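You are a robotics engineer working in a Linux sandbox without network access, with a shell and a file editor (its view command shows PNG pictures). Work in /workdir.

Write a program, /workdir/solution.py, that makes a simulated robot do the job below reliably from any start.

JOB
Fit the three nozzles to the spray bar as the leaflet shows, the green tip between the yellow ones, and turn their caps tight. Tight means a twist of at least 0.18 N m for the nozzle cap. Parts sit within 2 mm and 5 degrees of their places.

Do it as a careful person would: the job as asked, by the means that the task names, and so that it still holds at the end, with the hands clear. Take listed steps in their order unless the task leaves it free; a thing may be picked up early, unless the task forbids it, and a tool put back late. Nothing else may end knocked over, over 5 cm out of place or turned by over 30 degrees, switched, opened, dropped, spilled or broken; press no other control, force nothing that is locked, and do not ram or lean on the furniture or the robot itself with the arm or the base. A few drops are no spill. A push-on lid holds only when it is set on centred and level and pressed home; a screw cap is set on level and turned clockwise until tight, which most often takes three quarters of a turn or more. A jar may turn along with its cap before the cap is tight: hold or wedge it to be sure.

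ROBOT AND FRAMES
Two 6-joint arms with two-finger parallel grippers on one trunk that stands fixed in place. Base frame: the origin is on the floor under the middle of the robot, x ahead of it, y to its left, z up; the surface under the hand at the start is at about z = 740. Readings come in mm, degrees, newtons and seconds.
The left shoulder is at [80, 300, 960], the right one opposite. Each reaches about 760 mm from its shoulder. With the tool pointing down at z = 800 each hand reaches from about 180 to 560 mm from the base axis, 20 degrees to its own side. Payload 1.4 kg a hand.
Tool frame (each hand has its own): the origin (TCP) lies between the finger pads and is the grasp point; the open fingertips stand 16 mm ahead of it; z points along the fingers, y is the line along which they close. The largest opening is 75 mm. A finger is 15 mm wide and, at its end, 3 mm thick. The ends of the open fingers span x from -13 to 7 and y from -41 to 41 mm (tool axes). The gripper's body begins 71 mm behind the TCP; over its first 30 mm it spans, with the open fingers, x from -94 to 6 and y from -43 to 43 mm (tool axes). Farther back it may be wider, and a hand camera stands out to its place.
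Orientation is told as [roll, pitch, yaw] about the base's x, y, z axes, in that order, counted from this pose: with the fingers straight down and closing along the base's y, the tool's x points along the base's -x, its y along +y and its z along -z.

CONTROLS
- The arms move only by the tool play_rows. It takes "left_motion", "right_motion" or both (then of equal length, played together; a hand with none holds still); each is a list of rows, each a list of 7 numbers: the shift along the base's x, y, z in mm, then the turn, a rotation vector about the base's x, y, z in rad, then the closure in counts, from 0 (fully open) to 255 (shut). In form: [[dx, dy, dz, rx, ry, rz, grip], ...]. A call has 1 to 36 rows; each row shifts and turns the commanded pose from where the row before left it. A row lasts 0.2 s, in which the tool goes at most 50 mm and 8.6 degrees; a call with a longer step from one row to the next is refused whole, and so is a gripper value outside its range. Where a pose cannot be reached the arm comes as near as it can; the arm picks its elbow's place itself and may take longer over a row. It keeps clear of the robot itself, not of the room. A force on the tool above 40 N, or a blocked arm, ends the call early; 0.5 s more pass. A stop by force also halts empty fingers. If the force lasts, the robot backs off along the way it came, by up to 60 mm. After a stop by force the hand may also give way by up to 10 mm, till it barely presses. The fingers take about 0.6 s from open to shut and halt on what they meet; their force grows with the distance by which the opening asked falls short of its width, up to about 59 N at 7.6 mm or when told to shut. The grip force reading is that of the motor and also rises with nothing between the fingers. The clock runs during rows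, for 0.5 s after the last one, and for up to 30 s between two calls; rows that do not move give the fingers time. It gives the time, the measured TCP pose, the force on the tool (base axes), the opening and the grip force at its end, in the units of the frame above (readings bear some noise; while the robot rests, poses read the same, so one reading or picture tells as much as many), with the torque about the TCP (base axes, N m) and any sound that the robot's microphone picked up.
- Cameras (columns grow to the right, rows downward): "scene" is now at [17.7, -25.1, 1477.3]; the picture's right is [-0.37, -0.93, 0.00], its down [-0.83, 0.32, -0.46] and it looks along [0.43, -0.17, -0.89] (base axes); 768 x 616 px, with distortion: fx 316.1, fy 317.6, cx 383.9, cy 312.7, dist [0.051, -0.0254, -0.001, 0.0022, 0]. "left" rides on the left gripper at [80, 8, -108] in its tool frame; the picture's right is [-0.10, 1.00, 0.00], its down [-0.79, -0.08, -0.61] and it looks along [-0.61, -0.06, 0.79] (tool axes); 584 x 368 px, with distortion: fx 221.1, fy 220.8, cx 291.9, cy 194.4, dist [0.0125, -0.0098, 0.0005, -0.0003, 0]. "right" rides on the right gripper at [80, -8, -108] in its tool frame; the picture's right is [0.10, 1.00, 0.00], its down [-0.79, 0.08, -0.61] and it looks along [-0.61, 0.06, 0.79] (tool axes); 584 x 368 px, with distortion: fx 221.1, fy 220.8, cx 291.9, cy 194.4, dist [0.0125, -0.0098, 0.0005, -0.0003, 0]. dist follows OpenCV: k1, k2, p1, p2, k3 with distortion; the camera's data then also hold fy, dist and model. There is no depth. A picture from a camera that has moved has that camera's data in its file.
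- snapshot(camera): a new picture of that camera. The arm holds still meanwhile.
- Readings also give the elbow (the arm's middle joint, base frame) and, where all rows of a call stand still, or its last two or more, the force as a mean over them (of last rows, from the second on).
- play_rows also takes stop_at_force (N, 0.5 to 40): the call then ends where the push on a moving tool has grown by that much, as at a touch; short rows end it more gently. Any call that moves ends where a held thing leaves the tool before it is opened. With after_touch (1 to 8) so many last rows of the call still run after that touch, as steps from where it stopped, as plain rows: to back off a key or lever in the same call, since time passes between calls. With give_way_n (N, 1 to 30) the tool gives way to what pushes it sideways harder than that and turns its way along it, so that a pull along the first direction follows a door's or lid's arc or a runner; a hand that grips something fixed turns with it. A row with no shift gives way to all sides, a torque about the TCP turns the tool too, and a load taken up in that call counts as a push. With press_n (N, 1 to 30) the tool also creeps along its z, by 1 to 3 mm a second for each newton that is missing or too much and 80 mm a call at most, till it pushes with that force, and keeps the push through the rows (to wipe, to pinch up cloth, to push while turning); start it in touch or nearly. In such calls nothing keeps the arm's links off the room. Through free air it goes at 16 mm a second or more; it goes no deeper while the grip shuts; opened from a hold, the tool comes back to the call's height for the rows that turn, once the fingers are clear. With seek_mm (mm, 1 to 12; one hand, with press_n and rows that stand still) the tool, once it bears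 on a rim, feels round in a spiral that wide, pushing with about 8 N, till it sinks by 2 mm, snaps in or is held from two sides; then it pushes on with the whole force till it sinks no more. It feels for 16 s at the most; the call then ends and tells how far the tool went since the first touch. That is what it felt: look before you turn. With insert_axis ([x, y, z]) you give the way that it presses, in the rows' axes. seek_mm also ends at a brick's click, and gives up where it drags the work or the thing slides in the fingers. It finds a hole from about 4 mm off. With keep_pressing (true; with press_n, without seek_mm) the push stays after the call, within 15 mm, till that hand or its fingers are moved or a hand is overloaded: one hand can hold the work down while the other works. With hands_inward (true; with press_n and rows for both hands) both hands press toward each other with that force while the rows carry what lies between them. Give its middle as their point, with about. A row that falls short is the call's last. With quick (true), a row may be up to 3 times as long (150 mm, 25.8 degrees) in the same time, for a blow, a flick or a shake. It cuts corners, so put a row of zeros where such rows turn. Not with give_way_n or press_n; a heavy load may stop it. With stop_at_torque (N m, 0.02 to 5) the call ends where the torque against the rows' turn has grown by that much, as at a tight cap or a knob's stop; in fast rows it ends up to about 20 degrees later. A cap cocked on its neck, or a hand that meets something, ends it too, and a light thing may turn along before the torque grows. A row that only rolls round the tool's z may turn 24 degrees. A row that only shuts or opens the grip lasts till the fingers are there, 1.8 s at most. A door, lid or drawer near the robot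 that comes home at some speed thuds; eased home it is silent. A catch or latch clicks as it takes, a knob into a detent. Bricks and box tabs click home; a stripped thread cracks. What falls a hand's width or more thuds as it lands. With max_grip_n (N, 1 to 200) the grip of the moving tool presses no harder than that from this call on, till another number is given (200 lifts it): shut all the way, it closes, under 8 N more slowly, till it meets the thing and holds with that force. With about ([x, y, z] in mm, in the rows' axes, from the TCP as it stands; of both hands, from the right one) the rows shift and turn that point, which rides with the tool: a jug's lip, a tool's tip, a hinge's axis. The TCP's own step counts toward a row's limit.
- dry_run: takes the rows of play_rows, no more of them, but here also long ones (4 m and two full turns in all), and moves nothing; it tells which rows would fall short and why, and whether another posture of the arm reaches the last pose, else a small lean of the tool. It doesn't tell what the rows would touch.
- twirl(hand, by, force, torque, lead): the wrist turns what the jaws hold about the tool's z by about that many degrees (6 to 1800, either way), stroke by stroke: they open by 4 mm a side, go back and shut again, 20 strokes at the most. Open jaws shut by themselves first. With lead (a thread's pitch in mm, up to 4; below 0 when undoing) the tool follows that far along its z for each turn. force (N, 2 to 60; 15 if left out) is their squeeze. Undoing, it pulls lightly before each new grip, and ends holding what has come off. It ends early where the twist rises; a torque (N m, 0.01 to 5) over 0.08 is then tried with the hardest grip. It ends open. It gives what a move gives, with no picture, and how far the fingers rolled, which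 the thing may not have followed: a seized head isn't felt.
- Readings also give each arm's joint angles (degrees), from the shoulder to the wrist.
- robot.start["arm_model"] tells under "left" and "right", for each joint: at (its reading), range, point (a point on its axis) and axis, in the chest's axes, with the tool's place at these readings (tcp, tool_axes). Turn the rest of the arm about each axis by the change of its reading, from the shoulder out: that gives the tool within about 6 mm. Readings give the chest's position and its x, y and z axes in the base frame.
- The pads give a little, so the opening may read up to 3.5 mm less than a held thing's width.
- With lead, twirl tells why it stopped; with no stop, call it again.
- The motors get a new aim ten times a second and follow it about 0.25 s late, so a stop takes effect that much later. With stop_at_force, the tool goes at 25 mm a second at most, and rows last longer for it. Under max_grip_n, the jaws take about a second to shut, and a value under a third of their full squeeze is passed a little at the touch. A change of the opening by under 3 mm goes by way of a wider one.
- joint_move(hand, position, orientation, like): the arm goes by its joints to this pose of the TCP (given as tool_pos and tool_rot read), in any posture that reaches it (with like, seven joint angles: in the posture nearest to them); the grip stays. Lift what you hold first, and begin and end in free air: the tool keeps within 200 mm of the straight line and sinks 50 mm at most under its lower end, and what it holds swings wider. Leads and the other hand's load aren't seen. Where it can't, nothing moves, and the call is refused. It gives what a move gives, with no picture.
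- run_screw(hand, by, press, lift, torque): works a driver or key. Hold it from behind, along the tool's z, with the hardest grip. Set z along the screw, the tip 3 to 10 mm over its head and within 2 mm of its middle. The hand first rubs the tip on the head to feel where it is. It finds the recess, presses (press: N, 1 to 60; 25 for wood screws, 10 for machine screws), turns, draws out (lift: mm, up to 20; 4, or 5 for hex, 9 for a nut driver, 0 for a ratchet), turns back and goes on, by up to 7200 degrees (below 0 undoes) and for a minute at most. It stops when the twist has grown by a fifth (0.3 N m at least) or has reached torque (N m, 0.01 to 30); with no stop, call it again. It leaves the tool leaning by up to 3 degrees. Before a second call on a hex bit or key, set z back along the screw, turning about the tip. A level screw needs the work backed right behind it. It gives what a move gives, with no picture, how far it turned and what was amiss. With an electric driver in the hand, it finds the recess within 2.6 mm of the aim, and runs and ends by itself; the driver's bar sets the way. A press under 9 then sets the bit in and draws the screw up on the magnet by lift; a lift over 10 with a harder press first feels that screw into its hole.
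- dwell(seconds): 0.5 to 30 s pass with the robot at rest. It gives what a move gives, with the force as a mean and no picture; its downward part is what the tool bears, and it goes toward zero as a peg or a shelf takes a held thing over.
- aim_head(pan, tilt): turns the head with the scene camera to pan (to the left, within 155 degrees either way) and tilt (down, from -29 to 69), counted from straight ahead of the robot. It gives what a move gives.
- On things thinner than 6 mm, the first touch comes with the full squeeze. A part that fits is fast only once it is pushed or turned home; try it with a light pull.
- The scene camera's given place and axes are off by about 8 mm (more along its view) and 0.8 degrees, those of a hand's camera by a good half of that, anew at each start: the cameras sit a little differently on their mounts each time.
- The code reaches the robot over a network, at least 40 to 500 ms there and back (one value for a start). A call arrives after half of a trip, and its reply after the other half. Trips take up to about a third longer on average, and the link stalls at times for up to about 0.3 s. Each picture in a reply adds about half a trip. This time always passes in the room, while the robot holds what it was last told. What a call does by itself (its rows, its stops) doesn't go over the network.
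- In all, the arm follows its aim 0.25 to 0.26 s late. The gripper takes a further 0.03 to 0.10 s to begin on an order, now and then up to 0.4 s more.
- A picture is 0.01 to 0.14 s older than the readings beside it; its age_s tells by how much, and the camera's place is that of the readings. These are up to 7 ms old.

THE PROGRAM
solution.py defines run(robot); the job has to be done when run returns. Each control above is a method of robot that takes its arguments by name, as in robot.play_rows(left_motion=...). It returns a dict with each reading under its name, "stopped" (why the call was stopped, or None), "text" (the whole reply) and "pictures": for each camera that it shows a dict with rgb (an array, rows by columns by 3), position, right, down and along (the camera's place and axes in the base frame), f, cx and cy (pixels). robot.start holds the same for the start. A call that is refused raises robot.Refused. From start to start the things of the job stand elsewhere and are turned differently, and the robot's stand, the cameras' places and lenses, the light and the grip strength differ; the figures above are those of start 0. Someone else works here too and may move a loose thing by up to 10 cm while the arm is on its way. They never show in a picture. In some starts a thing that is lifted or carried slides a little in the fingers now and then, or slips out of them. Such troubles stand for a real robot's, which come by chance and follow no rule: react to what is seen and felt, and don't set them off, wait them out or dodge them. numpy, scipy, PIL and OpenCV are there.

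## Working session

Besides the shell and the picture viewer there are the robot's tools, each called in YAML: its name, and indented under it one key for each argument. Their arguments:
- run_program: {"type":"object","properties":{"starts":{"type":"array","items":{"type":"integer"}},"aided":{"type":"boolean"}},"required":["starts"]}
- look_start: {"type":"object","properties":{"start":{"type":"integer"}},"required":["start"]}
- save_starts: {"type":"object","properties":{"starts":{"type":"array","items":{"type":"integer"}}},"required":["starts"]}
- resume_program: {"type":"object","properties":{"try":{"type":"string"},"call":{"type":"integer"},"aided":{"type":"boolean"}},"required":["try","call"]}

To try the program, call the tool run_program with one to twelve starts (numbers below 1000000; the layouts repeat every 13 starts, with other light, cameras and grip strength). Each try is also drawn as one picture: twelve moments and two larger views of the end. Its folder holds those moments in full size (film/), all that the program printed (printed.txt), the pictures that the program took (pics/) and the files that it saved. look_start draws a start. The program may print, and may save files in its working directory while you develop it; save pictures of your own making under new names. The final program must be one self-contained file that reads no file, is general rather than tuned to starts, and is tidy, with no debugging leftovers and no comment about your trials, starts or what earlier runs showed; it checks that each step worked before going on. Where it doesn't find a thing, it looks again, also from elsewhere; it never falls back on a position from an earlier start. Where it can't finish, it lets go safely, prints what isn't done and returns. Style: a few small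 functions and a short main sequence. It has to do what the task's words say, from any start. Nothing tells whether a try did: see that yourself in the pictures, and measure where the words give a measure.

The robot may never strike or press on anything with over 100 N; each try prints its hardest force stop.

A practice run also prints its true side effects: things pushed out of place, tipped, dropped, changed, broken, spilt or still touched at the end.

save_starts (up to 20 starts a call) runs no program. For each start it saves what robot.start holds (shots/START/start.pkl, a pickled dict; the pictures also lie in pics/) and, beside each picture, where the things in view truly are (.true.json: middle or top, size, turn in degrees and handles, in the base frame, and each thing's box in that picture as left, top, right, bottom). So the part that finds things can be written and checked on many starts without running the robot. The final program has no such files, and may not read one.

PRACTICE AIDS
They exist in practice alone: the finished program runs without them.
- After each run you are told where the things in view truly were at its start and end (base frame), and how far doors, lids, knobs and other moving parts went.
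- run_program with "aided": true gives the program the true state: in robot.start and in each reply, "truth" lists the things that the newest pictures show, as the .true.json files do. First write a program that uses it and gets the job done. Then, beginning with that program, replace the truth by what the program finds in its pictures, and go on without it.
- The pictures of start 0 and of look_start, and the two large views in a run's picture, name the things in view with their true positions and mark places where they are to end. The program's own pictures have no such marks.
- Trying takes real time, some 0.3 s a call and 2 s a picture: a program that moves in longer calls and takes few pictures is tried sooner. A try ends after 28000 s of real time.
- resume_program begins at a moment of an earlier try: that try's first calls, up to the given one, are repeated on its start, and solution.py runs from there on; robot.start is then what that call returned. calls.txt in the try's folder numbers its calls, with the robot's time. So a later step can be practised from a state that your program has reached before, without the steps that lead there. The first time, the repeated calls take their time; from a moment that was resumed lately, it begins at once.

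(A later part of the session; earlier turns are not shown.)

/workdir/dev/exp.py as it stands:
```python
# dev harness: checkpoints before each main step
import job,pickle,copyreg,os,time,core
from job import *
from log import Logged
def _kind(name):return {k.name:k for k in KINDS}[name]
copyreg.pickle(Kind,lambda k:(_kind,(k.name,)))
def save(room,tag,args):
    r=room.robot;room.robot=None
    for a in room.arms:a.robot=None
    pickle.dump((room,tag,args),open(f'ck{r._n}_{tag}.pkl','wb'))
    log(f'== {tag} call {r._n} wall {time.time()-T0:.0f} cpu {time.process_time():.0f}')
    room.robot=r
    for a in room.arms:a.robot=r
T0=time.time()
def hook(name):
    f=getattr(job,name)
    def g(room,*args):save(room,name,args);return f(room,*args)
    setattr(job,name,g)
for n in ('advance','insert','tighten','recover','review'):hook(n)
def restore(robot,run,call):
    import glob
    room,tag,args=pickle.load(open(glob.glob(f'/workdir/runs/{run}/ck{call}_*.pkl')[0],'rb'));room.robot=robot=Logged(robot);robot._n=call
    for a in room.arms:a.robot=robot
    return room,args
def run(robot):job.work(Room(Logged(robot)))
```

```bash
cd /workdir; ls; ls dev; wc -l dev/*.py; cat solution.py; cat dev/core.py
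```

```text
dev
m0.png
m1.png
m2.png
pics
runs
shots
solution.py
start0
z.png
M0.pkl
__pycache__
an1.py
an2.py
an3.py
an4.py
an5.py
an6.py
an7.py
an8.py
an9.py
arms.py
arms_v1.txt
barmodel.py
barviews.pkl
base.py
capang.py
ck_cap.pkl
ck_cap2.pkl
core.py
core_v1.txt
crops.py
data.py
dev.txt
dims.py
dims2.py
e.py
ed.py
events.py
exp.py
geo.py
job.py
job_v1.txt
kin.py
log.py
mont.py
parts.py
partviews.pkl
pics.py
quiet.txt
rep.sh
room.py
room_v1.txt
shares.py
show.py
t1.py
t2.py
t3.py
t4.py
t5.py
t6.py
t7.py
t8.py
tips.pkl
tips.py
tmap.py
tplan.py
track.py
vis.py
    15 dev/an1.py
    30 dev/an2.py
    13 dev/an3.py
     8 dev/an4.py
    15 dev/an5.py
    31 dev/an6.py
    44 dev/an7.py
    54 dev/an8.py
    13 dev/an9.py
   238 dev/arms.py
    18 dev/barmodel.py
    23 dev/base.py
    11 dev/capang.py
   442 dev/core.py
    26 dev/crops.py
    17 dev/data.py
    41 dev/dims.py
     4 dev/dims2.py
    27 dev/e.py
     4 dev/ed.py
    37 dev/events.py
    25 dev/exp.py
     9 dev/geo.py
   587 dev/job.py
    37 dev/kin.py
    23 dev/log.py
    15 dev/mont.py
    17 dev/parts.py
     8 dev/pics.py
   326 dev/room.py
    15 dev/shares.py
    18 dev/show.py
    13 dev/t1.py
    28 dev/t2.py
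    26 dev/t3.py
     8 dev/t4.py
    27 dev/t5.py
    22 dev/t6.py
    19 dev/t7.py
    14 dev/t8.py
    41 dev/tips.py
    20 dev/tmap.py
    46 dev/tplan.py
    23 dev/track.py
   139 dev/vis.py
  2617 total
import sys;sys.path.insert(0,'/workdir/dev')
from exp import run
"""Fit strainers, tips and caps to the spray bar and turn the caps tight.

Lengths are in mm and angles in radians unless a name says degrees. Poses are 4 x 4 matrices.
The arms' readings are off by several degrees, so both arms are calibrated against the bar with
their own cameras, and every grasp and insertion is guided by outlines fitted to the pictures.
"""
import itertools
from dataclasses import dataclass, replace

import cv2
import numpy as np
from scipy.optimize import least_squares
from scipy.spatial.transform import Rotation

X, Y, Z = np.eye(3)
DEG = np.pi / 180
DOWN = np.diag([-1.0, 1.0, -1.0])      # the tool's axes with the fingers straight down
TABLE = 740.0
SOCKET_TOP = TABLE + 83.5
SOCKET_Y = (110.0, 0.0, -110.0)        # along the bar, from its middle socket
THREAD_PITCH = 2.0


def log(*things):
    with np.printoptions(precision=2, suppress=True, linewidth=250):
        print(*[round(float(t), 2) if isinstance(t, (float, np.floating)) else t for t in things], file=LOGFILE, flush=True)


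LOGFILE = open("dev.txt", "w")


def truth(room, near):
    return " ".join(f"<{t['name'][:6]} {t['centre']} t{t['tilt']} y{t['yaw']}>" for t in room.robot._truth
                    if np.linalg.norm(np.array(t['centre'][:2]) - near[:2]) < 30 and 'holder' not in t['name'])


class Trouble(Exception):
    """A step did not work out; the caller looks again and retries."""


# ---------------------------------------------------------------- geometry

def unit(v):
    return v / np.maximum(np.linalg.norm(v, axis=-1, keepdims=True), 1e-12)


def rot(vector):
    return Rotation.from_rotvec(np.reshape(vector, (-1, 3))).as_matrix().reshape(np.shape(vector) + (3,))


def rotvec(R):
    return Rotation.from_matrix(R).as_rotvec()


def frame(p=(0, 0, 0), R=np.eye(3)):
    p, R = np.asarray(p, float), np.asarray(R, float)
    T = np.zeros(np.broadcast_shapes(p.shape[:-1], R.shape[:-2]) + (4, 4))
    T[..., :3, :3], T[..., :3, 3], T[..., 3, 3] = R, p, 1
    return T


def inv(T):
    return np.linalg.inv(T)


def apply(T, points):
    return np.asarray(points, float) @ T[:3, :3].T + T[:3, 3]


def shifted(T, by):
    return frame(T[..., :3, 3] + by, T[..., :3, :3])


def turned(T, vector, about):
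    R = rot(vector)
    return frame(about + R @ (T[:3, 3] - about), R @ T[:3, :3])


def nudged(T, step):
    return frame(T[:3, 3] + step[:3], rot(step[3:]) @ T[:3, :3])


def gap(T, T0):
    """The step that nudges T0 onto T."""
    return np.r_[T[:3, 3] - T0[:3, 3], rotvec(T[:3, :3] @ T0[:3, :3].T)]


def swing(a, b):
    """The shortest turn that takes direction a to direction b."""
    a, b = unit(np.asarray(a, float)), unit(np.asarray(b, float))
    axis = np.cross(a, b)
    if np.linalg.norm(axis) < 1e-6:
        axis = np.cross(a, X if abs(a[0]) < 0.9 else Y)
    return unit(axis) * np.arccos(np.clip(a @ b, -1, 1))


def lever(arm):
    """Carries a small step (shift, turn) of a body to its point `arm` away."""
    A = np.eye(6)
    A[:3, 3:] = np.cross(np.eye(3), arm).T
    return A


def spread(mm, degrees):
    return np.diag(np.r_[np.broadcast_to(mm, 3), np.broadcast_to(degrees, 3) * DEG] ** 2)


def heading(yaw, tilt):
    """The tool's axes when it faces along yaw with its fingers tilted forward from straight down."""
    yaw, tilt = np.broadcast_arrays(yaw, tilt)
    return Rotation.from_euler("yz", np.stack([-tilt, yaw], -1)).as_matrix() @ DOWN


def tilt_of(tool):
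    return np.arctan2(-tool[2, 0], -tool[2, 2])


def yaw_of(tool):
    return np.arctan2(-tool[0, 1], tool[1, 1])


# ---------------------------------------------------------------- shapes and their outlines

class Shape:
    """A solid made of rods (start, end, radius at each) and boxes (low, high corner).

    Its outline consists of the rods' flanks and of rims (centre, axis, radius); spots are
    circles on its surface, bounded by +1 (the shape's colour inside) or -1 (outside).
    """

    def __init__(self, flanks, rims=(), spots=(), rods=(), boxes=(), pitch=1.3):
        self.flanks = [(np.array(a, float), np.array(b, float), ra, rb) for a, b, ra, rb in flanks]
        self.rods = self.flanks + [(np.array(a, float), np.array(b, float), r, r) for a, b, r in rods]
        self.boxes, self.pitch = np.array(boxes, float), pitch
        circles = []
        for centre, axis, radius, *sign in list(rims) + list(spots):
            count = int(np.clip(6.3 * radius / pitch, 16, 44))
            out = rot(np.outer(np.arange(count) * 2 * np.pi / count, axis)) @ unit(np.cross(axis, (1, 2, 3)))
            circles.append(np.c_[centre + radius * out, out, np.tile(np.r_[axis, sum(sign)], (count, 1))])
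        self.circles = np.vstack(circles)

    def crossed(self, points, eye, behind=False, shrink=0.35):
        """Whether the solid lies between each point and the eye (or anywhere on that line)."""
        way, first = eye - points, -np.inf if behind else 0.0
        hit = np.zeros(len(points), bool)

        def slab(origin, step, low, high):
            step = np.where(np.abs(step) < 1e-9, 1e-9, step)
            return np.sort([(low - origin) / step, (high - origin) / step], axis=0)

        for a, b, ra, rb in self.rods:
            length, axis = np.linalg.norm(b - a), unit(b - a)
            height, climb = (points - a) @ axis, way @ axis
            o, d = points - a - np.outer(height, axis), way - np.outer(climb, axis)
            A, B = (d * d).sum(1) + 1e-9, (o * d).sum(1)
            square = B * B - A * ((o * o).sum(1) - (min(ra, rb) - shrink) ** 2)
            root = np.sqrt(np.maximum(square, 0))
            enter, leave = slab(height, climb, shrink, length - shrink)
            enter, leave = np.maximum(enter, (-B - root) / A), np.minimum(leave, (-B + root) / A)
            hit |= (square > 0) & (np.maximum(enter, first) < np.minimum(leave, 1))
        for low, high in self.boxes:
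            enter, leave = slab(points, way, low, high)
            hit |= np.maximum(enter.max(1), first) < np.minimum(leave.min(1), 1)
        return hit

    def outline(self, eye):
        """Points, tangents and outward directions of the edges that are seen from the eye."""
        P, out, axis, sign = np.split(self.circles, [3, 6, 9], axis=1)
        face, flank, spot = ((eye - P) * axis).sum(1) > 0, ((eye - P) * out).sum(1) > 0, sign[:, 0] != 0
        edges = np.c_[P, np.cross(axis, out), np.where(sign != 0, out * sign, out + axis)]
        spots, edges = edges[spot & face], [edges[~spot & (face != flank)]]
        for a, b, ra, rb in self.flanks:
            length, axis = np.linalg.norm(b - a), unit(b - a)
            height = (eye - a) @ axis
            radial = eye - a - height * axis
            cosine = (ra + (rb - ra) * height / length) / max(np.linalg.norm(radial), 1e-6)
            count = int(np.clip(length / self.pitch, 2, 22))
            for side in (1, -1) if abs(cosine) < 0.98 else ():
                out = cosine * unit(radial) + side * np.sqrt(1 - cosine ** 2) * np.cross(axis, unit(radial))
                p0, p1 = a + ra * out, b + rb * out
                along = (np.arange(count)[:, None] + 0.5) / count
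                edges.append(np.c_[p0 + along * (p1 - p0), np.tile(np.r_[unit(p1 - p0), out], (count, 1))])
        edges = np.vstack(edges)
        edges = edges[~self.crossed(edges[:, :3] + 0.3 * edges[:, 6:], eye, behind=True)]
        return np.split(np.vstack([edges, spots[~self.crossed(spots[:, :3], eye)]]), 3, axis=1)


def bar_shape(open_sockets=(True, True, True)):
    """The spray bar; its origin is the middle of the centre socket's mouth."""
    flanks = [((0, a, -49), (0, b, -49), 11.5, 11.5)
              for a, b in ((-198, -182), (-155, -129), (-91, -19), (19, 91), (129, 155), (182, 198))]
    flanks += [((0, 201 * s, -49), (0, 213.4 * s, -49), 14, 14) for s in (1, -1)]
    boxes = [((-18, y - 11, -83.5), (18, y + 11, -31)) for y in (168, -168)]
    rims, spots, rods = [((0, -213.9, -49), -Y, 13.7)], [], [((0, -200, -49), (0, 200, -49), 11.5)]
    for y, is_open in zip(SOCKET_Y, open_sockets):
        flanks += [((0, y, -29), (0, y, -12), 12.27, 12.27), ((0, y, -11), (0, y, -0.6), 12.53, 12.53),
                   ((-18, y, -49.45), (-29.2, y, -49.45), 10.54, 10.54)]
        rods += [((0, y, -34), (0, y, 0), 11.5), ((0, y, -49.45), (-30.2, y, -49.45), 10)]
        rims += [((0, y, -0.3), Z, 12.24), ((-29.7, y, -49.45), -X, 10.24)]
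        spots += [((0, y, 0), Z, 8.76, 1)] * is_open
        boxes += [((-15, y - 16, -64), (15, y + 16, -33))]
    return Shape(flanks, rims, spots, rods, boxes, pitch=2.5)


def lathe(*pieces, spots=()):
    """A part turned about z from pieces (low, high, radius at each); its origin is its foot."""
    rims = [(h * Z, s * Z, r) for low, high, r0, r1 in pieces for h, s, r in ((low, -1, r0), (high, 1, r1))]
    return Shape([(low * Z, high * Z, r0, r1) for low, high, r0, r1 in pieces], rims, spots)


@dataclass(eq=False)
class Kind:
    """A kind of part: what it looks like, and how it is held and seated."""

    name: str
    shape: Shape
    hue: tuple          # the bounds of its redness and of its blueness
    tint: tuple         # the mix of red, green and blue that makes it stand out
    height: float
    radius: float
    lying: float        # how far its axis is from upright when it lies
    steady: float       # how far it may lean and still settle upright
    pinch: float        # how far above its foot the fingers end when it stands
    waist: float        # where along its axis it is pinched when it does not stand
    depth: float        # its foot's height over the socket's mouth when it is let go ...
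    seat: float         # ... and in the end

    @property
    def opening(self):
        return 2 * self.radius + 18


STRAINER = Kind("blue strainer", lathe((0, 20, 6, 6), (20, 24.4, 6.4, 6.4), (24.4, 26, 8.4, 8.4),
                                       spots=[(26 * Z, Z, 3.9, -1)]),
                hue=((-0.8, 0.6), (0.25, 9)), tint=(0, -1, 1), height=26.3, radius=8.5,
                lying=84 * DEG, steady=12 * DEG, pinch=16.5, waist=13, depth=-11, seat=-30.6)
YELLOW = Kind("yellow tip", lathe((0, 4.3, 8.3, 8.3), (4.3, 15.2, 5.85, 5.65), (15.2, 17.2, 5.65, 4)),
              hue=((0.25, 1.2), (-9, -0.42)), tint=(0, 1, -1), height=18.4, radius=8.5,
              lying=102 * DEG, steady=33 * DEG, pinch=7.5, waist=12, depth=-4, seat=-4)
GREEN = replace(YELLOW, name="green tip", hue=((-9, 0), (-9, -0.26)))
CAP = Kind("cap", lathe((0, 14.4, 16.4, 16.9)),
           hue=((1, 9), (-0.42, 0.6)), tint=(1, -1, 0), height=14.8, radius=17,
           lying=90 * DEG, steady=25 * DEG, pinch=3, waist=7.4, depth=-5, seat=-10)
KINDS = (STRAINER, YELLOW, GREEN, CAP)
STEPS = ((STRAINER, STRAINER, STRAINER), (YELLOW, GREEN, YELLOW), (CAP, CAP, CAP))      # as on the leaflet
BAR_TINT = (1, -2, 0)


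# ---------------------------------------------------------------- pictures

class View:
    """A picture with the pose of its camera and a mask of what the gripper hides."""

    def __init__(self, picture):
        self.rgb = picture["rgb"].astype(np.float32)
        axes = np.array([picture["right"], picture["down"], picture["along"]]).T
        self.pose = frame(picture["position"], rot(rotvec(axes)))
        self.focal = np.array([picture["f"], picture.get("fy", picture["f"])])
        self.centre = np.array([picture["cx"], picture["cy"]])
        self.dist = np.array(picture.get("dist", np.zeros(5)), float)
        self.hidden = np.zeros(self.rgb.shape[:2], bool)
        self.table = np.zeros(3)

    def colours(self):
        """Each pixel's redness, blueness and brightness, counted from the table's."""
        red, green, blue = np.moveaxis(np.log(cv2.GaussianBlur(self.rgb, (0, 0), 0.8) + 10), -1, 0)
        return np.float32(np.dstack([red - green, blue - green, green]) - self.table)

    def mask(self, kind):
        hue, (low, high) = self.colours()[..., :2], np.transpose(kind.hue)
        return ((hue > low) & (hue < high)).all(-1) & ~self.hidden

    def coverage(self, kind, points):
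        """How much of the hull of these points has this kind's colour."""
        hull = self.shadow([points]) & ~self.hidden
        return self.mask(kind)[hull].sum() / max(hull.sum(), 1)

    def blobs(self, kind, ignored=()):
        """The patches that have this kind's colour, as arrays of pixels, the largest first."""
        mask = self.mask(kind) & ~self.shadow(ignored)
        count, labels = cv2.connectedComponents(cv2.dilate(mask.astype(np.uint8), np.ones((3, 3), np.uint8)))
        pixels, labels = np.argwhere(mask)[:, ::-1], labels[mask]
        return sorted((pixels[labels == k] for k in range(1, count)), key=len, reverse=True)

    @property
    def eye(self):
        return self.pose[:3, 3]

    def local(self, points):
        return (points - self.eye) @ self.pose[:3, :3]

    def project(self, points):
        Q = self.local(points)
        x, y = np.moveaxis(np.clip(Q[..., :2] / np.maximum(Q[..., 2:], 1e-3), -1.8, 1.8), -1, 0)
        r = x * x + y * y
        k1, k2, p1, p2, k3 = self.dist
        gain = 1 + r * (k1 + r * (k2 + r * k3))
        return self.centre + self.focal * np.stack([x * gain + 2 * p1 * x * y + p2 * (r + 2 * x * x),
                                                    y * gain + 2 * p2 * x * y + p1 * (r + 2 * y * y)], -1)

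    def rays(self, pixels):
        K = np.array([[self.focal[0], 0, self.centre[0]], [0, self.focal[1], self.centre[1]], [0, 0, 1]])
        flat = cv2.undistortPoints(np.array(pixels, float).reshape(-1, 1, 2), K, self.dist).reshape(-1, 2)
        return unit(np.c_[flat, np.ones(len(flat))] @ self.pose[:3, :3].T)

    def on_level(self, pixel, z):
        ray = self.rays(pixel)[0]
        return self.eye + ray * (z - self.eye[2]) / min(ray[2], -1e-3)

    def sees(self, points, margin=2):
        uv = self.project(points)
        inside = ((uv > margin) & (uv < np.array(self.hidden.shape[::-1]) - 1 - margin)).all(-1)
        at = np.where(inside[..., None], uv, 0).round().astype(int)
        return inside & (self.local(points)[..., 2] > 15) & ~self.hidden[at[..., 1], at[..., 0]]

    def sample(self, image, points):
        uv = self.project(points).astype(np.float32)
        return cv2.remap(image, uv.reshape(len(uv), -1, 2), None, cv2.INTER_LINEAR).reshape(
            uv.shape[:-1] + image.shape[2:])

    def shadow(self, hulls):
        """A mask of the convex hulls of these sets of points, with a small margin."""
        mask = np.zeros(self.hidden.shape, np.uint8)
        for points in hulls:
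            points = points[self.local(points)[:, 2] > 5]
            if len(points):
                cv2.fillConvexPoly(mask, cv2.convexHull(self.project(points).round().astype(np.int32)), 1)
        return cv2.dilate(mask, np.ones((5, 5), np.uint8)) > 0


def seen_outline(view, shape, pose, others=()):
    """The visible outline's points in the room, their pixels and their outward normals there."""
    P, tangent, out = shape.outline(apply(inv(pose), view.eye))
    P = apply(pose, P)
    seen = view.sees(P)
    for other, at in others:
        seen &= ~other.crossed(apply(inv(at), P), apply(inv(at), view.eye), shrink=-1.0)
    P, tangent, out = P[seen], tangent[seen] @ pose[:3, :3].T, out[seen] @ pose[:3, :3].T
    uv = view.project(P)
    normal = unit((view.project(P + 0.1 * tangent) - uv)[:, ::-1] * [1, -1])
    return P, uv, normal * np.sign(((view.project(P + 0.1 * out) - uv) * normal).sum(1))[:, None]


def find_edges(image, uv, normal, reach):
    """How far along each normal the image falls most steeply, and how clear that edge is (0 to 1)."""
    steps = np.arange(-reach - 2, reach + 2.01, 0.5)
    grid, across = uv[:, None] + steps[:, None] * normal[:, None], normal[:, None, ::-1] * [1, -1]
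    profile = sum(cv2.remap(image, (grid + k * across).astype(np.float32), None, cv2.INTER_CUBIC,
                            borderMode=cv2.BORDER_REPLICATE) for k in (-0.8, 0, 0.8)) / 3
    taps = np.arange(-2, 2.01, 0.5)
    taps = -taps * np.exp(-taps ** 2 / 1.28)
    fall = cv2.filter2D(profile, -1, np.float32([taps / taps[taps > 0].sum()]))[:, 3:-3]
    before, here, after, steps = fall[:, :-2], fall[:, 1:-1], fall[:, 2:], steps[4:-4]
    merit = ((here >= before) & (here > after)) * np.sqrt(np.maximum(here, 0)) * np.exp(-0.5 * (steps / reach) ** 2)
    best = np.arange(len(uv)), merit.argmax(1)
    a, b, c = before[best], here[best], after[best]
    offset = steps[best[1]] + 0.5 * np.clip(0.5 * (a - c) / np.minimum(a - 2 * b + c, -1e-6), -1, 1)
    return offset, np.clip(b / 8 - 0.5, 0, 1) * (merit[best] > 0)


class Fit:
    """A fitted pose, its covariance, and how much of the outline met an edge (a count, a share)."""

    def __init__(self, pose, cov, met=0.0, share=0.0):
        self.pose, self.cov, self.met, self.share = pose, cov, met, share


def fit_outline(shape, tint, views, prior, cov, start=None, others=(), reaches=(6, 4, 3, 2, 2)):
    """Moves the shape until its outline lies on the edges in all views.

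    Blur makes outlines look a little wider or narrower, so each view has that as an unknown too.
    """
    pose, size = prior if start is None else start, 6 + len(views)
    images = [view.rgb @ np.float32(tint) for view in views]
    weight = np.eye(size) / 0.3 ** 2
    weight[:6, :6] = np.linalg.inv(cov)
    for reach in reaches:
        rows = []
        for k, (view, image) in enumerate(zip(views, images)):
            P, uv, normal = seen_outline(view, shape, pose, others)
            if len(P):
                Q = view.local(P)
                m = normal * view.focal / Q[:, 2:]
                push = np.c_[m, -(m * Q[:, :2]).sum(1) / Q[:, 2]] @ view.pose[:3, :3].T
                rows.append(np.c_[push, np.cross(P - pose[:3, 3], push), np.tile(np.eye(len(views))[k], (len(P), 1)),
                                  np.transpose(find_edges(image, uv, normal, reach))])
        if not rows:
            return Fit(prior, cov)
        rows = np.vstack(rows)
        J, offset, clear = rows[:, :-2], rows[:, -2], rows[:, -1]
        pull, step = weight @ np.r_[gap(pose, prior), np.zeros(len(views))], np.zeros(size)
        for scale in np.maximum(reach / np.array([2, 3, 3]), 0.7):
            w = clear / (1 + ((offset - J @ step) / scale) ** 2) ** 2 / max(reach / 3, 0.8) ** 2
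            H = J.T @ (J * w[:, None]) + weight
            step = np.linalg.solve(H, J.T @ (w * offset) - pull)
        pose = nudged(pose, step[:6])
    met = clear * (np.abs(offset - J @ step) < 0.9)
    return Fit(pose, np.linalg.inv(H)[:6, :6], met.sum(), met.mean())


def search_outline(shape, tint, view, prior, cov, span, ranges=(1.0,), others=()):
    """Like fit_outline, for a shape that may lie up to `span` pixels from where it is expected."""
    image = cv2.GaussianBlur(view.rgb @ np.float32(tint), (0, 0), 1.5)
    slope = np.array(np.gradient(image))[::-1]
    slope = np.pad(slope / (np.hypot(*slope) + 4) * ~view.hidden, ((0, 0), (span, span), (span, span)))
    guesses = []
    for scale in ranges:
        pose = shifted(prior, (prior[:3, 3] - view.eye) * (scale - 1))
        _, uv, normal = seen_outline(view, shape, pose, others)
        votes = np.zeros((2 * span + 1,) * 2)
        for (u, v), n in zip(uv.round().astype(int), normal):
            patch = slope[:, v:v + 2 * span + 1, u:u + 2 * span + 1]
            votes += np.maximum(-n[0] * patch[0] - n[1] * patch[1], 0) ** 3
        for _ in range(3 if len(uv) else 0):
            v, u = np.unravel_index(votes.argmax(), votes.shape)
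            turn = swing(*view.rays([uv.mean(0), uv.mean(0) + (u - span, v - span)]))
            guesses.append((votes[v, u], turned(pose, turn, view.eye)))
            votes[max(v - 5, 0):v + 6, max(u - 5, 0):u + 6] = 0
    guesses = sorted(guesses, key=lambda guess: -guess[0])[:1 + len(ranges)]
    fits = [fit_outline(shape, tint, [view], prior, cov, start, others, (8, 6, 4, 3, 2, 2)) for _, start in guesses]
    return max(fits, key=lambda fit: fit.met, default=Fit(prior, cov))


def find_fingertips(view, guesses):
    """The pixels of the two dark fingers' ends near the guessed ones, or None if the table behind them is not bare."""
    green, colours = cv2.GaussianBlur(view.rgb[..., 1], (0, 0), 0.6), view.colours()
    up = unit((guesses[1] - guesses[0])[::-1] * [1, -1])
    up, ends = -up * np.sign(up[1]), []
    for guess in guesses:
        u, v = (guess - (34, 28)).round().astype(int)
        window = np.s_[v:v + 68, u:u + 68]
        patch = cv2.resize(green[window], None, fx=8, fy=8, interpolation=cv2.INTER_CUBIC)
        dark, table = np.percentile(patch, 4), np.median(patch[:160])
        labels = cv2.connectedComponents((patch < 0.42 * dark + 0.58 * table).astype(np.uint8))[1]
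        finger = np.bincount(labels[-1], minlength=2)[1:].argmax() + 1
        pixels = (np.argwhere(labels == finger)[:, ::-1] + 0.5) / 8 - 0.5 + (u, v)
        if len(pixels) < 500 or patch.max() > 1.35 * table or np.abs(colours[window][..., 1]).max() > 0.35:
            return None
        top = np.sort(pixels @ up)[-20]
        middle = pixels[pixels @ up > top - 3].mean(0)
        ends.append(middle + (top - middle @ up) * up)
    return np.array(ends)
```

```bash
cd /workdir; cat dev/arms.py
```

```text
from core import *


# ---------------------------------------------------------------- the arms

FINGER_END = np.array([7.0, 1.3, 13.0])      # the corner that the hand's camera sees, with the jaws shut
PAD = np.array([-0.5, 0.0, 6.0])             # the point between the pads at which things are pinched
JOINT_LOW = np.array([-120, -60, 14, -68, -80, -111]) * DEG
JOINT_HIGH = np.array([120, 110, 150, 96, 80, 111]) * DEG
FRICTION = np.array([0.22, 0.75, 0.3, 0.45, 0.33, 0.3]) * DEG      # how far each joint trails its command


def beads(*rows):
    """Balls (x, y, z, radius) strung evenly from one to another: (first, last, count)."""
    return np.vstack([np.linspace(*row) for row in rows])


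FINGER = beads(((5.5, 1.5, 11.5, 1.5), (-3.5, 1.5, 11.5, 1.5), 3), ((5, 2, 6, 2), (1, 7, -20, 7), 4),
               ((-3, 11, -33, 11), (-6, 17, -50, 15), 2), ((-8, 2, 6, 2), (-26, 7, -16, 7), 4),
               ((-37, 11, -29, 10), (-70, 14, -46, 12), 3), ((-86, 8, -48, 8), (-86, 24, -50, 8), 2))
HAND = beads(((-9, -28, -75, 17), (-9, 28, -75, 17), 3), ((-79, -28, -75, 17), (-79, 28, -75, 17), 3),
             ((-50, 0, -100, 42), (-44, 0, -166, 42), 3), ((5, 0, -124, 9), (62, 0, -122, 9), 4),
             ((85, 0, -119, 18), (85, 0, -119, 18), 1))
LINKS = beads(((0, 1, 0, 0, 0, 50), (0, 0, 1, 0, 0, 50), 5), ((0, 0, 0.8, 0.2, 0, 50), (0, 0, 0, 1, 0, 45), 5),
              ((0, 0, 0, 0.5, 0.5, 45), (0, 0, 0, 0, 1, 42), 2))      # weights of the joints' points, and a radius


class Chain:
    """An arm's kinematics. The joints: swivel, shoulder, elbow, wrist pitch, wrist yaw, roll."""

    def __init__(self, start, side):
        model = start["arm_model"][side]
        points = np.array(model["point"]) + start["chest position"]
        axes = np.array(model["tool_axes"]).T
        tcp = np.array(model["tcp"]) + start["chest position"]
        wrist = points[6] + axes[:, 2] * ((points[5] - points[6]) @ axes[:, 2])
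        self.base = np.r_[points[0, :2], points[1, 2]]
        self.links = np.linalg.norm(np.diff([self.base, points[1], points[3], points[4], wrist], axis=0), axis=1)
        self.wrist = (wrist - tcp) @ axes * (1, 0, 1)

    def forward(self, q):
        """The tool's poses and the points of base, shoulder, elbow, wrist pitch and wrist."""
        q = np.asarray(q, float)
        swivel, pitch = rot(q[..., :1] * Z), np.cumsum(q[..., 1:4], -1)[..., None]
        out = swivel[..., :, 0]
        steps = np.concatenate([out[..., None, :], np.sin(pitch) * out[..., None, :] + np.cos(pitch) * Z], -2)
        points = self.base + np.cumsum(np.concatenate([0 * steps[..., :1, :], steps * self.links[:, None]], -2), -2)
        R = swivel @ rot(pitch[..., 2, :] * Y) @ rot(q[..., 4:5] * X) @ rot(q[..., 5:] * Z)
        return frame(points[..., 4, :] - R @ self.wrist, R), points

    def inverse(self, tool):
        """The joint angles for these poses, and whether each is well within reach."""
        R = tool[..., :3, :3]
        wrist = tool[..., :3, 3] + R @ self.wrist - self.base
        swivel = np.arctan2(wrist[..., 1], wrist[..., 0])
        R = rot(-swivel[..., None] * Z) @ R
        pitch = np.arctan2(R[..., 0, 2], R[..., 2, 2]) % (2 * np.pi)
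        offset, upper, fore, hand = self.links
        r = np.hypot(wrist[..., 0], wrist[..., 1]) - offset - hand * np.sin(pitch)
        h = wrist[..., 2] - hand * np.cos(pitch)
        elbow = np.arccos(np.clip((r * r + h * h - upper ** 2 - fore ** 2) / (2 * upper * fore), -1, 1))
        shoulder = np.arctan2(r, h) - np.arctan2(fore * np.sin(elbow), upper + fore * np.cos(elbow))
        q = np.stack([swivel, shoulder, elbow, pitch - shoulder - elbow, np.arcsin(np.clip(-R[..., 1, 2], -1, 1)),
                      np.arctan2(R[..., 1, 0], R[..., 1, 1])], -1)
        return q, ((q > JOINT_LOW) & (q < JOINT_HIGH)).all(-1)

    def jacobian(self, q, mount=np.eye(4)):
        poses = self.forward(q + np.vstack([np.zeros(6), 1e-4 * np.eye(6)]))[0] @ mount
        return np.array([gap(pose, poses[0]) for pose in poses[1:]]).T / 1e-4


def finger_hulls(tool, opening):
    """Sets of points whose convex hulls make up the fingers and the gripper's body."""
    sections = [[(7.5, 0, 13.5), (7.5, 3, 13.5), (-5.5, 0, 13.5), (-5.5, 3, 13.5)],
                [(8, 0, -15), (8, 13, -15), (-36, 0, -15), (-36, 13, -15)],
                [(8, 0, -44), (8, 26, -44), (-94, 0, -40), (-94, 32, -42)],
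                [(8, 0, -62), (8, 32, -62), (-94, 0, -62), (-94, 32, -62)]]
    pieces = [(np.array(a + b) + opening / 2 * Y) * (1, side, 1)
              for a, b in zip(sections, sections[1:]) for side in (1, -1)]
    pieces.append(list(itertools.product((8, -94), (-46, 46), (-58, -100))))
    return [apply(tool, points) for points in pieces]


class Arm:
    """One arm. Its `q` and `tool` are the best estimates of where it truly is."""

    def __init__(self, robot, side):
        self.robot, self.side, self.sign = robot, side, 1 if side == "left" else -1
        self.chain = Chain(robot.start, side)
        self.offsets, self.table_colour, self.grip, self.load = np.zeros(6), np.zeros(3), 0, None
        self.take(robot.start)
        self.command, self.lag = self.reading, np.zeros(3)
        self.to_bar = np.eye(4)      # what was left of the arm's error when its camera last saw the bar
        self.mount = inv(self.reading) @ View(robot.start["pictures"][side]).pose

    def take(self, reply):
        axes = Rotation.from_euler("xyz", reply[self.side + "_tool_rot"], degrees=True).as_matrix() @ DOWN
        self.reading, self.reply = frame(reply[self.side + "_tool_pos"], axes), reply
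        self.opening = reply[self.side + "_width"]

    @property
    def torque(self):
        """The twist on the tool against a clockwise turn, the joints' friction included."""
        return self.reply[self.side + "_moment"][2]

    @property
    def q(self):
        return self.chain.inverse(self.reading)[0] + self.offsets

    @property
    def tool(self):
        return self.chain.forward(self.q)[0]

    def home(self):
        return frame((250, 480 * self.sign, 990), heading(40 * DEG * self.sign, 0))

    def play(self, commands, **options):
        """Sends the tool through these commanded poses, a row each; tells what stopped it, if anything did."""
        for first in range(0, len(commands), 36):
            batch = [self.command] + list(commands[first:first + 36])
            rows = [[*map(float, gap(b, a)), self.grip] for a, b in zip(batch, batch[1:])]
            self.take(self.robot.play_rows(**{self.side + "_motion": rows}, **options))
            self.command = batch[-1]
            if self.reply["stopped"]:
                self.command = self.reading
                return self.reply["stopped"]
            if np.linalg.norm(gap(self.command, self.reading) / (30, 30, 30, 0.13, 0.13, 0.13)) > 1:
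                self.reset()
                return "it fell short"
        return None

    def reset(self):
        """Makes the measured pose the commanded one."""
        self.command = self.reading
        angles = Rotation.from_matrix(self.command[:3, :3] @ DOWN).as_euler("xyz", degrees=True)
        self.take(self.robot.joint_move(hand=self.side, position=self.command[:3, 3].tolist(),
                                        orientation=angles.tolist(), like=self.reply[self.side + "_joint angles"]))

    def follow(self, path, speed=150.0, **options):
        """Goes through the joint angles of `path`, leading each joint by its friction."""
        here, track = self.q, []
        aim = self.chain.inverse(self.command)[0] + self.offsets
        for goal in path:
            step = gap(*self.chain.forward([goal, here])[0])
            size = max(np.linalg.norm(step[:3]), 280 * np.linalg.norm(step[3:]), 170 * np.abs(goal - here).max())
            ahead = FRICTION * np.clip((goal - here) / (0.15 * DEG), -1, 1)
            count = int(size / (0.2 * speed)) + 1
            track += list(np.linspace(here, goal, count + 1)[1:] + ahead)
            here = goal
        poses = [self.command]
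        for q in track:
            for count in itertools.count(1):
                rows = self.chain.forward(np.linspace(aim, q, count + 1) - self.offsets)[0]
                steps = np.array([gap(b, a) for a, b in zip(rows, rows[1:])])
                if np.linalg.norm(steps[:, :3], axis=1).max() < 47 and np.linalg.norm(steps[:, 3:], axis=1).max() < 0.14:
                    break
            poses, aim = poses + list(rows[1:]), q
        return self.play(poses[1:], **options)

    def go(self, path, speed):
        stopped = self.follow(path, speed)
        if stopped:
            raise Trouble(f"the {self.side} arm did not get there: {stopped}")

    def slide(self, goal, speed=80.0):
        """Goes to a pose along the straight line."""
        step = gap(goal, self.tool)
        count = int(max(np.linalg.norm(step[:3]) / 20, np.linalg.norm(step[3:]) / (6 * DEG))) + 1
        q, _ = self.chain.inverse(np.array([nudged(self.tool, step * (k + 1) / count) for k in range(count)]))
        if ((q < JOINT_LOW - 8 * DEG) | (q > JOINT_HIGH + 4 * DEG)).any():
            raise Trouble(f"the {self.side} arm does not reach")
        self.go(q, speed)

    def lower(self, goal, rise, about, free=True):
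        """Comes down on a pose, turning a little about the vertical through a point; tells by how much it missed.

        The joints stick on short moves. On such a stroke all of them move and trail alike each time,
        so what a stroke through free air has missed is taken off the next one.
        """
        poses = np.array([shifted(turned(goal, 0.2 * DEG * height * Z, about), height * Z - self.lag)
                          for height in np.linspace(rise, 0, int(rise / 4.5) + 2)])
        self.slide(poses[0])
        self.go(self.chain.inverse(poses[1:])[0], 25)
        miss = self.tool[:3, 3] - goal[:3, 3]
        self.lag = np.clip(self.lag + free * np.clip(0.75 * miss, -3, 3), -8, 8)
        return miss

    def release(self, opening):
        """Stops pressing, lets go and rises clear."""
        self.play([self.reading])
        self.jaws(opening)
        self.load = None
        self.slide(shifted(self.tool, 40 * Z), 60)

    def jaws(self, opening, **options):
        self.grip = int(np.clip(round(255 * (1 - opening / 75)), 0, 255))
        self.play([self.command] * 2, **options)

    def look(self):
        view = View(self.robot.snapshot(camera=self.side)["pictures"][self.side])
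        view.pose, view.table = self.tool @ self.mount, self.table_colour
        view.hidden = view.shadow(finger_hulls(self.tool, self.opening))
        return view

    def find_mount(self):
        """Over bare table: learns the table's colour and, from the fingertips, where the camera sits on the hand."""
        A, b = [], []
        for opening in (75, 44):
            self.jaws(opening)
            view = self.look()
            self.table_colour = view.table = view.table + np.median(view.colours()[110:160, 200:390], (0, 1))
            ends = (FINGER_END + self.opening / 2 * Y) * np.array([(1, -1, 1), (1, 1, 1)])
            pixels = find_fingertips(view, view.project(apply(self.tool, ends)))
            if pixels is None:
                return False
            A += [np.eye(3) - np.outer(ray, ray) for ray in view.rays(pixels) @ self.tool[:3, :3]]
            b += [across @ end for across, end in zip(A[-2:], ends)]
        A, b = np.vstack(A), np.concatenate(b)
        place = np.linalg.lstsq(A, b, rcond=None)[0]
        if np.abs(A @ place - b).max() > 0.5:
            return False
        self.mount[:3, 3] = place
        return True

    def body(self, q, opening=None):
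        """The centres and radii of balls that stand for the arm with its load, or with empty jaws so far open."""
        tool, joints = self.chain.forward(q)
        finger = FINGER + (0, (self.opening if opening is None else opening) / 2, 0, 0)
        load = [self.load.balls()] if self.load and opening is None else []
        balls = np.vstack([finger, finger * (1, -1, 1, 1), HAND] + load)
        hand = np.einsum("...ij,nj->...ni", tool[..., :3, :3], balls[:, :3]) + tool[..., None, :3, 3]
        return np.concatenate([hand, LINKS[:, :5] @ joints], -2), np.r_[balls[:, 3], LINKS[:, 5]]

    def vantage(self, target, azimuth, elevation, distance, tilt, skew=0.0):
        """The tool's poses from which the camera looks down on a target."""
        R = heading(azimuth + skew, tilt)
        eye = target - heading(azimuth, np.pi / 2 - elevation)[..., 2] * np.asarray(distance)[..., None]
        return frame(eye - R @ self.mount[:3, 3], R)
```

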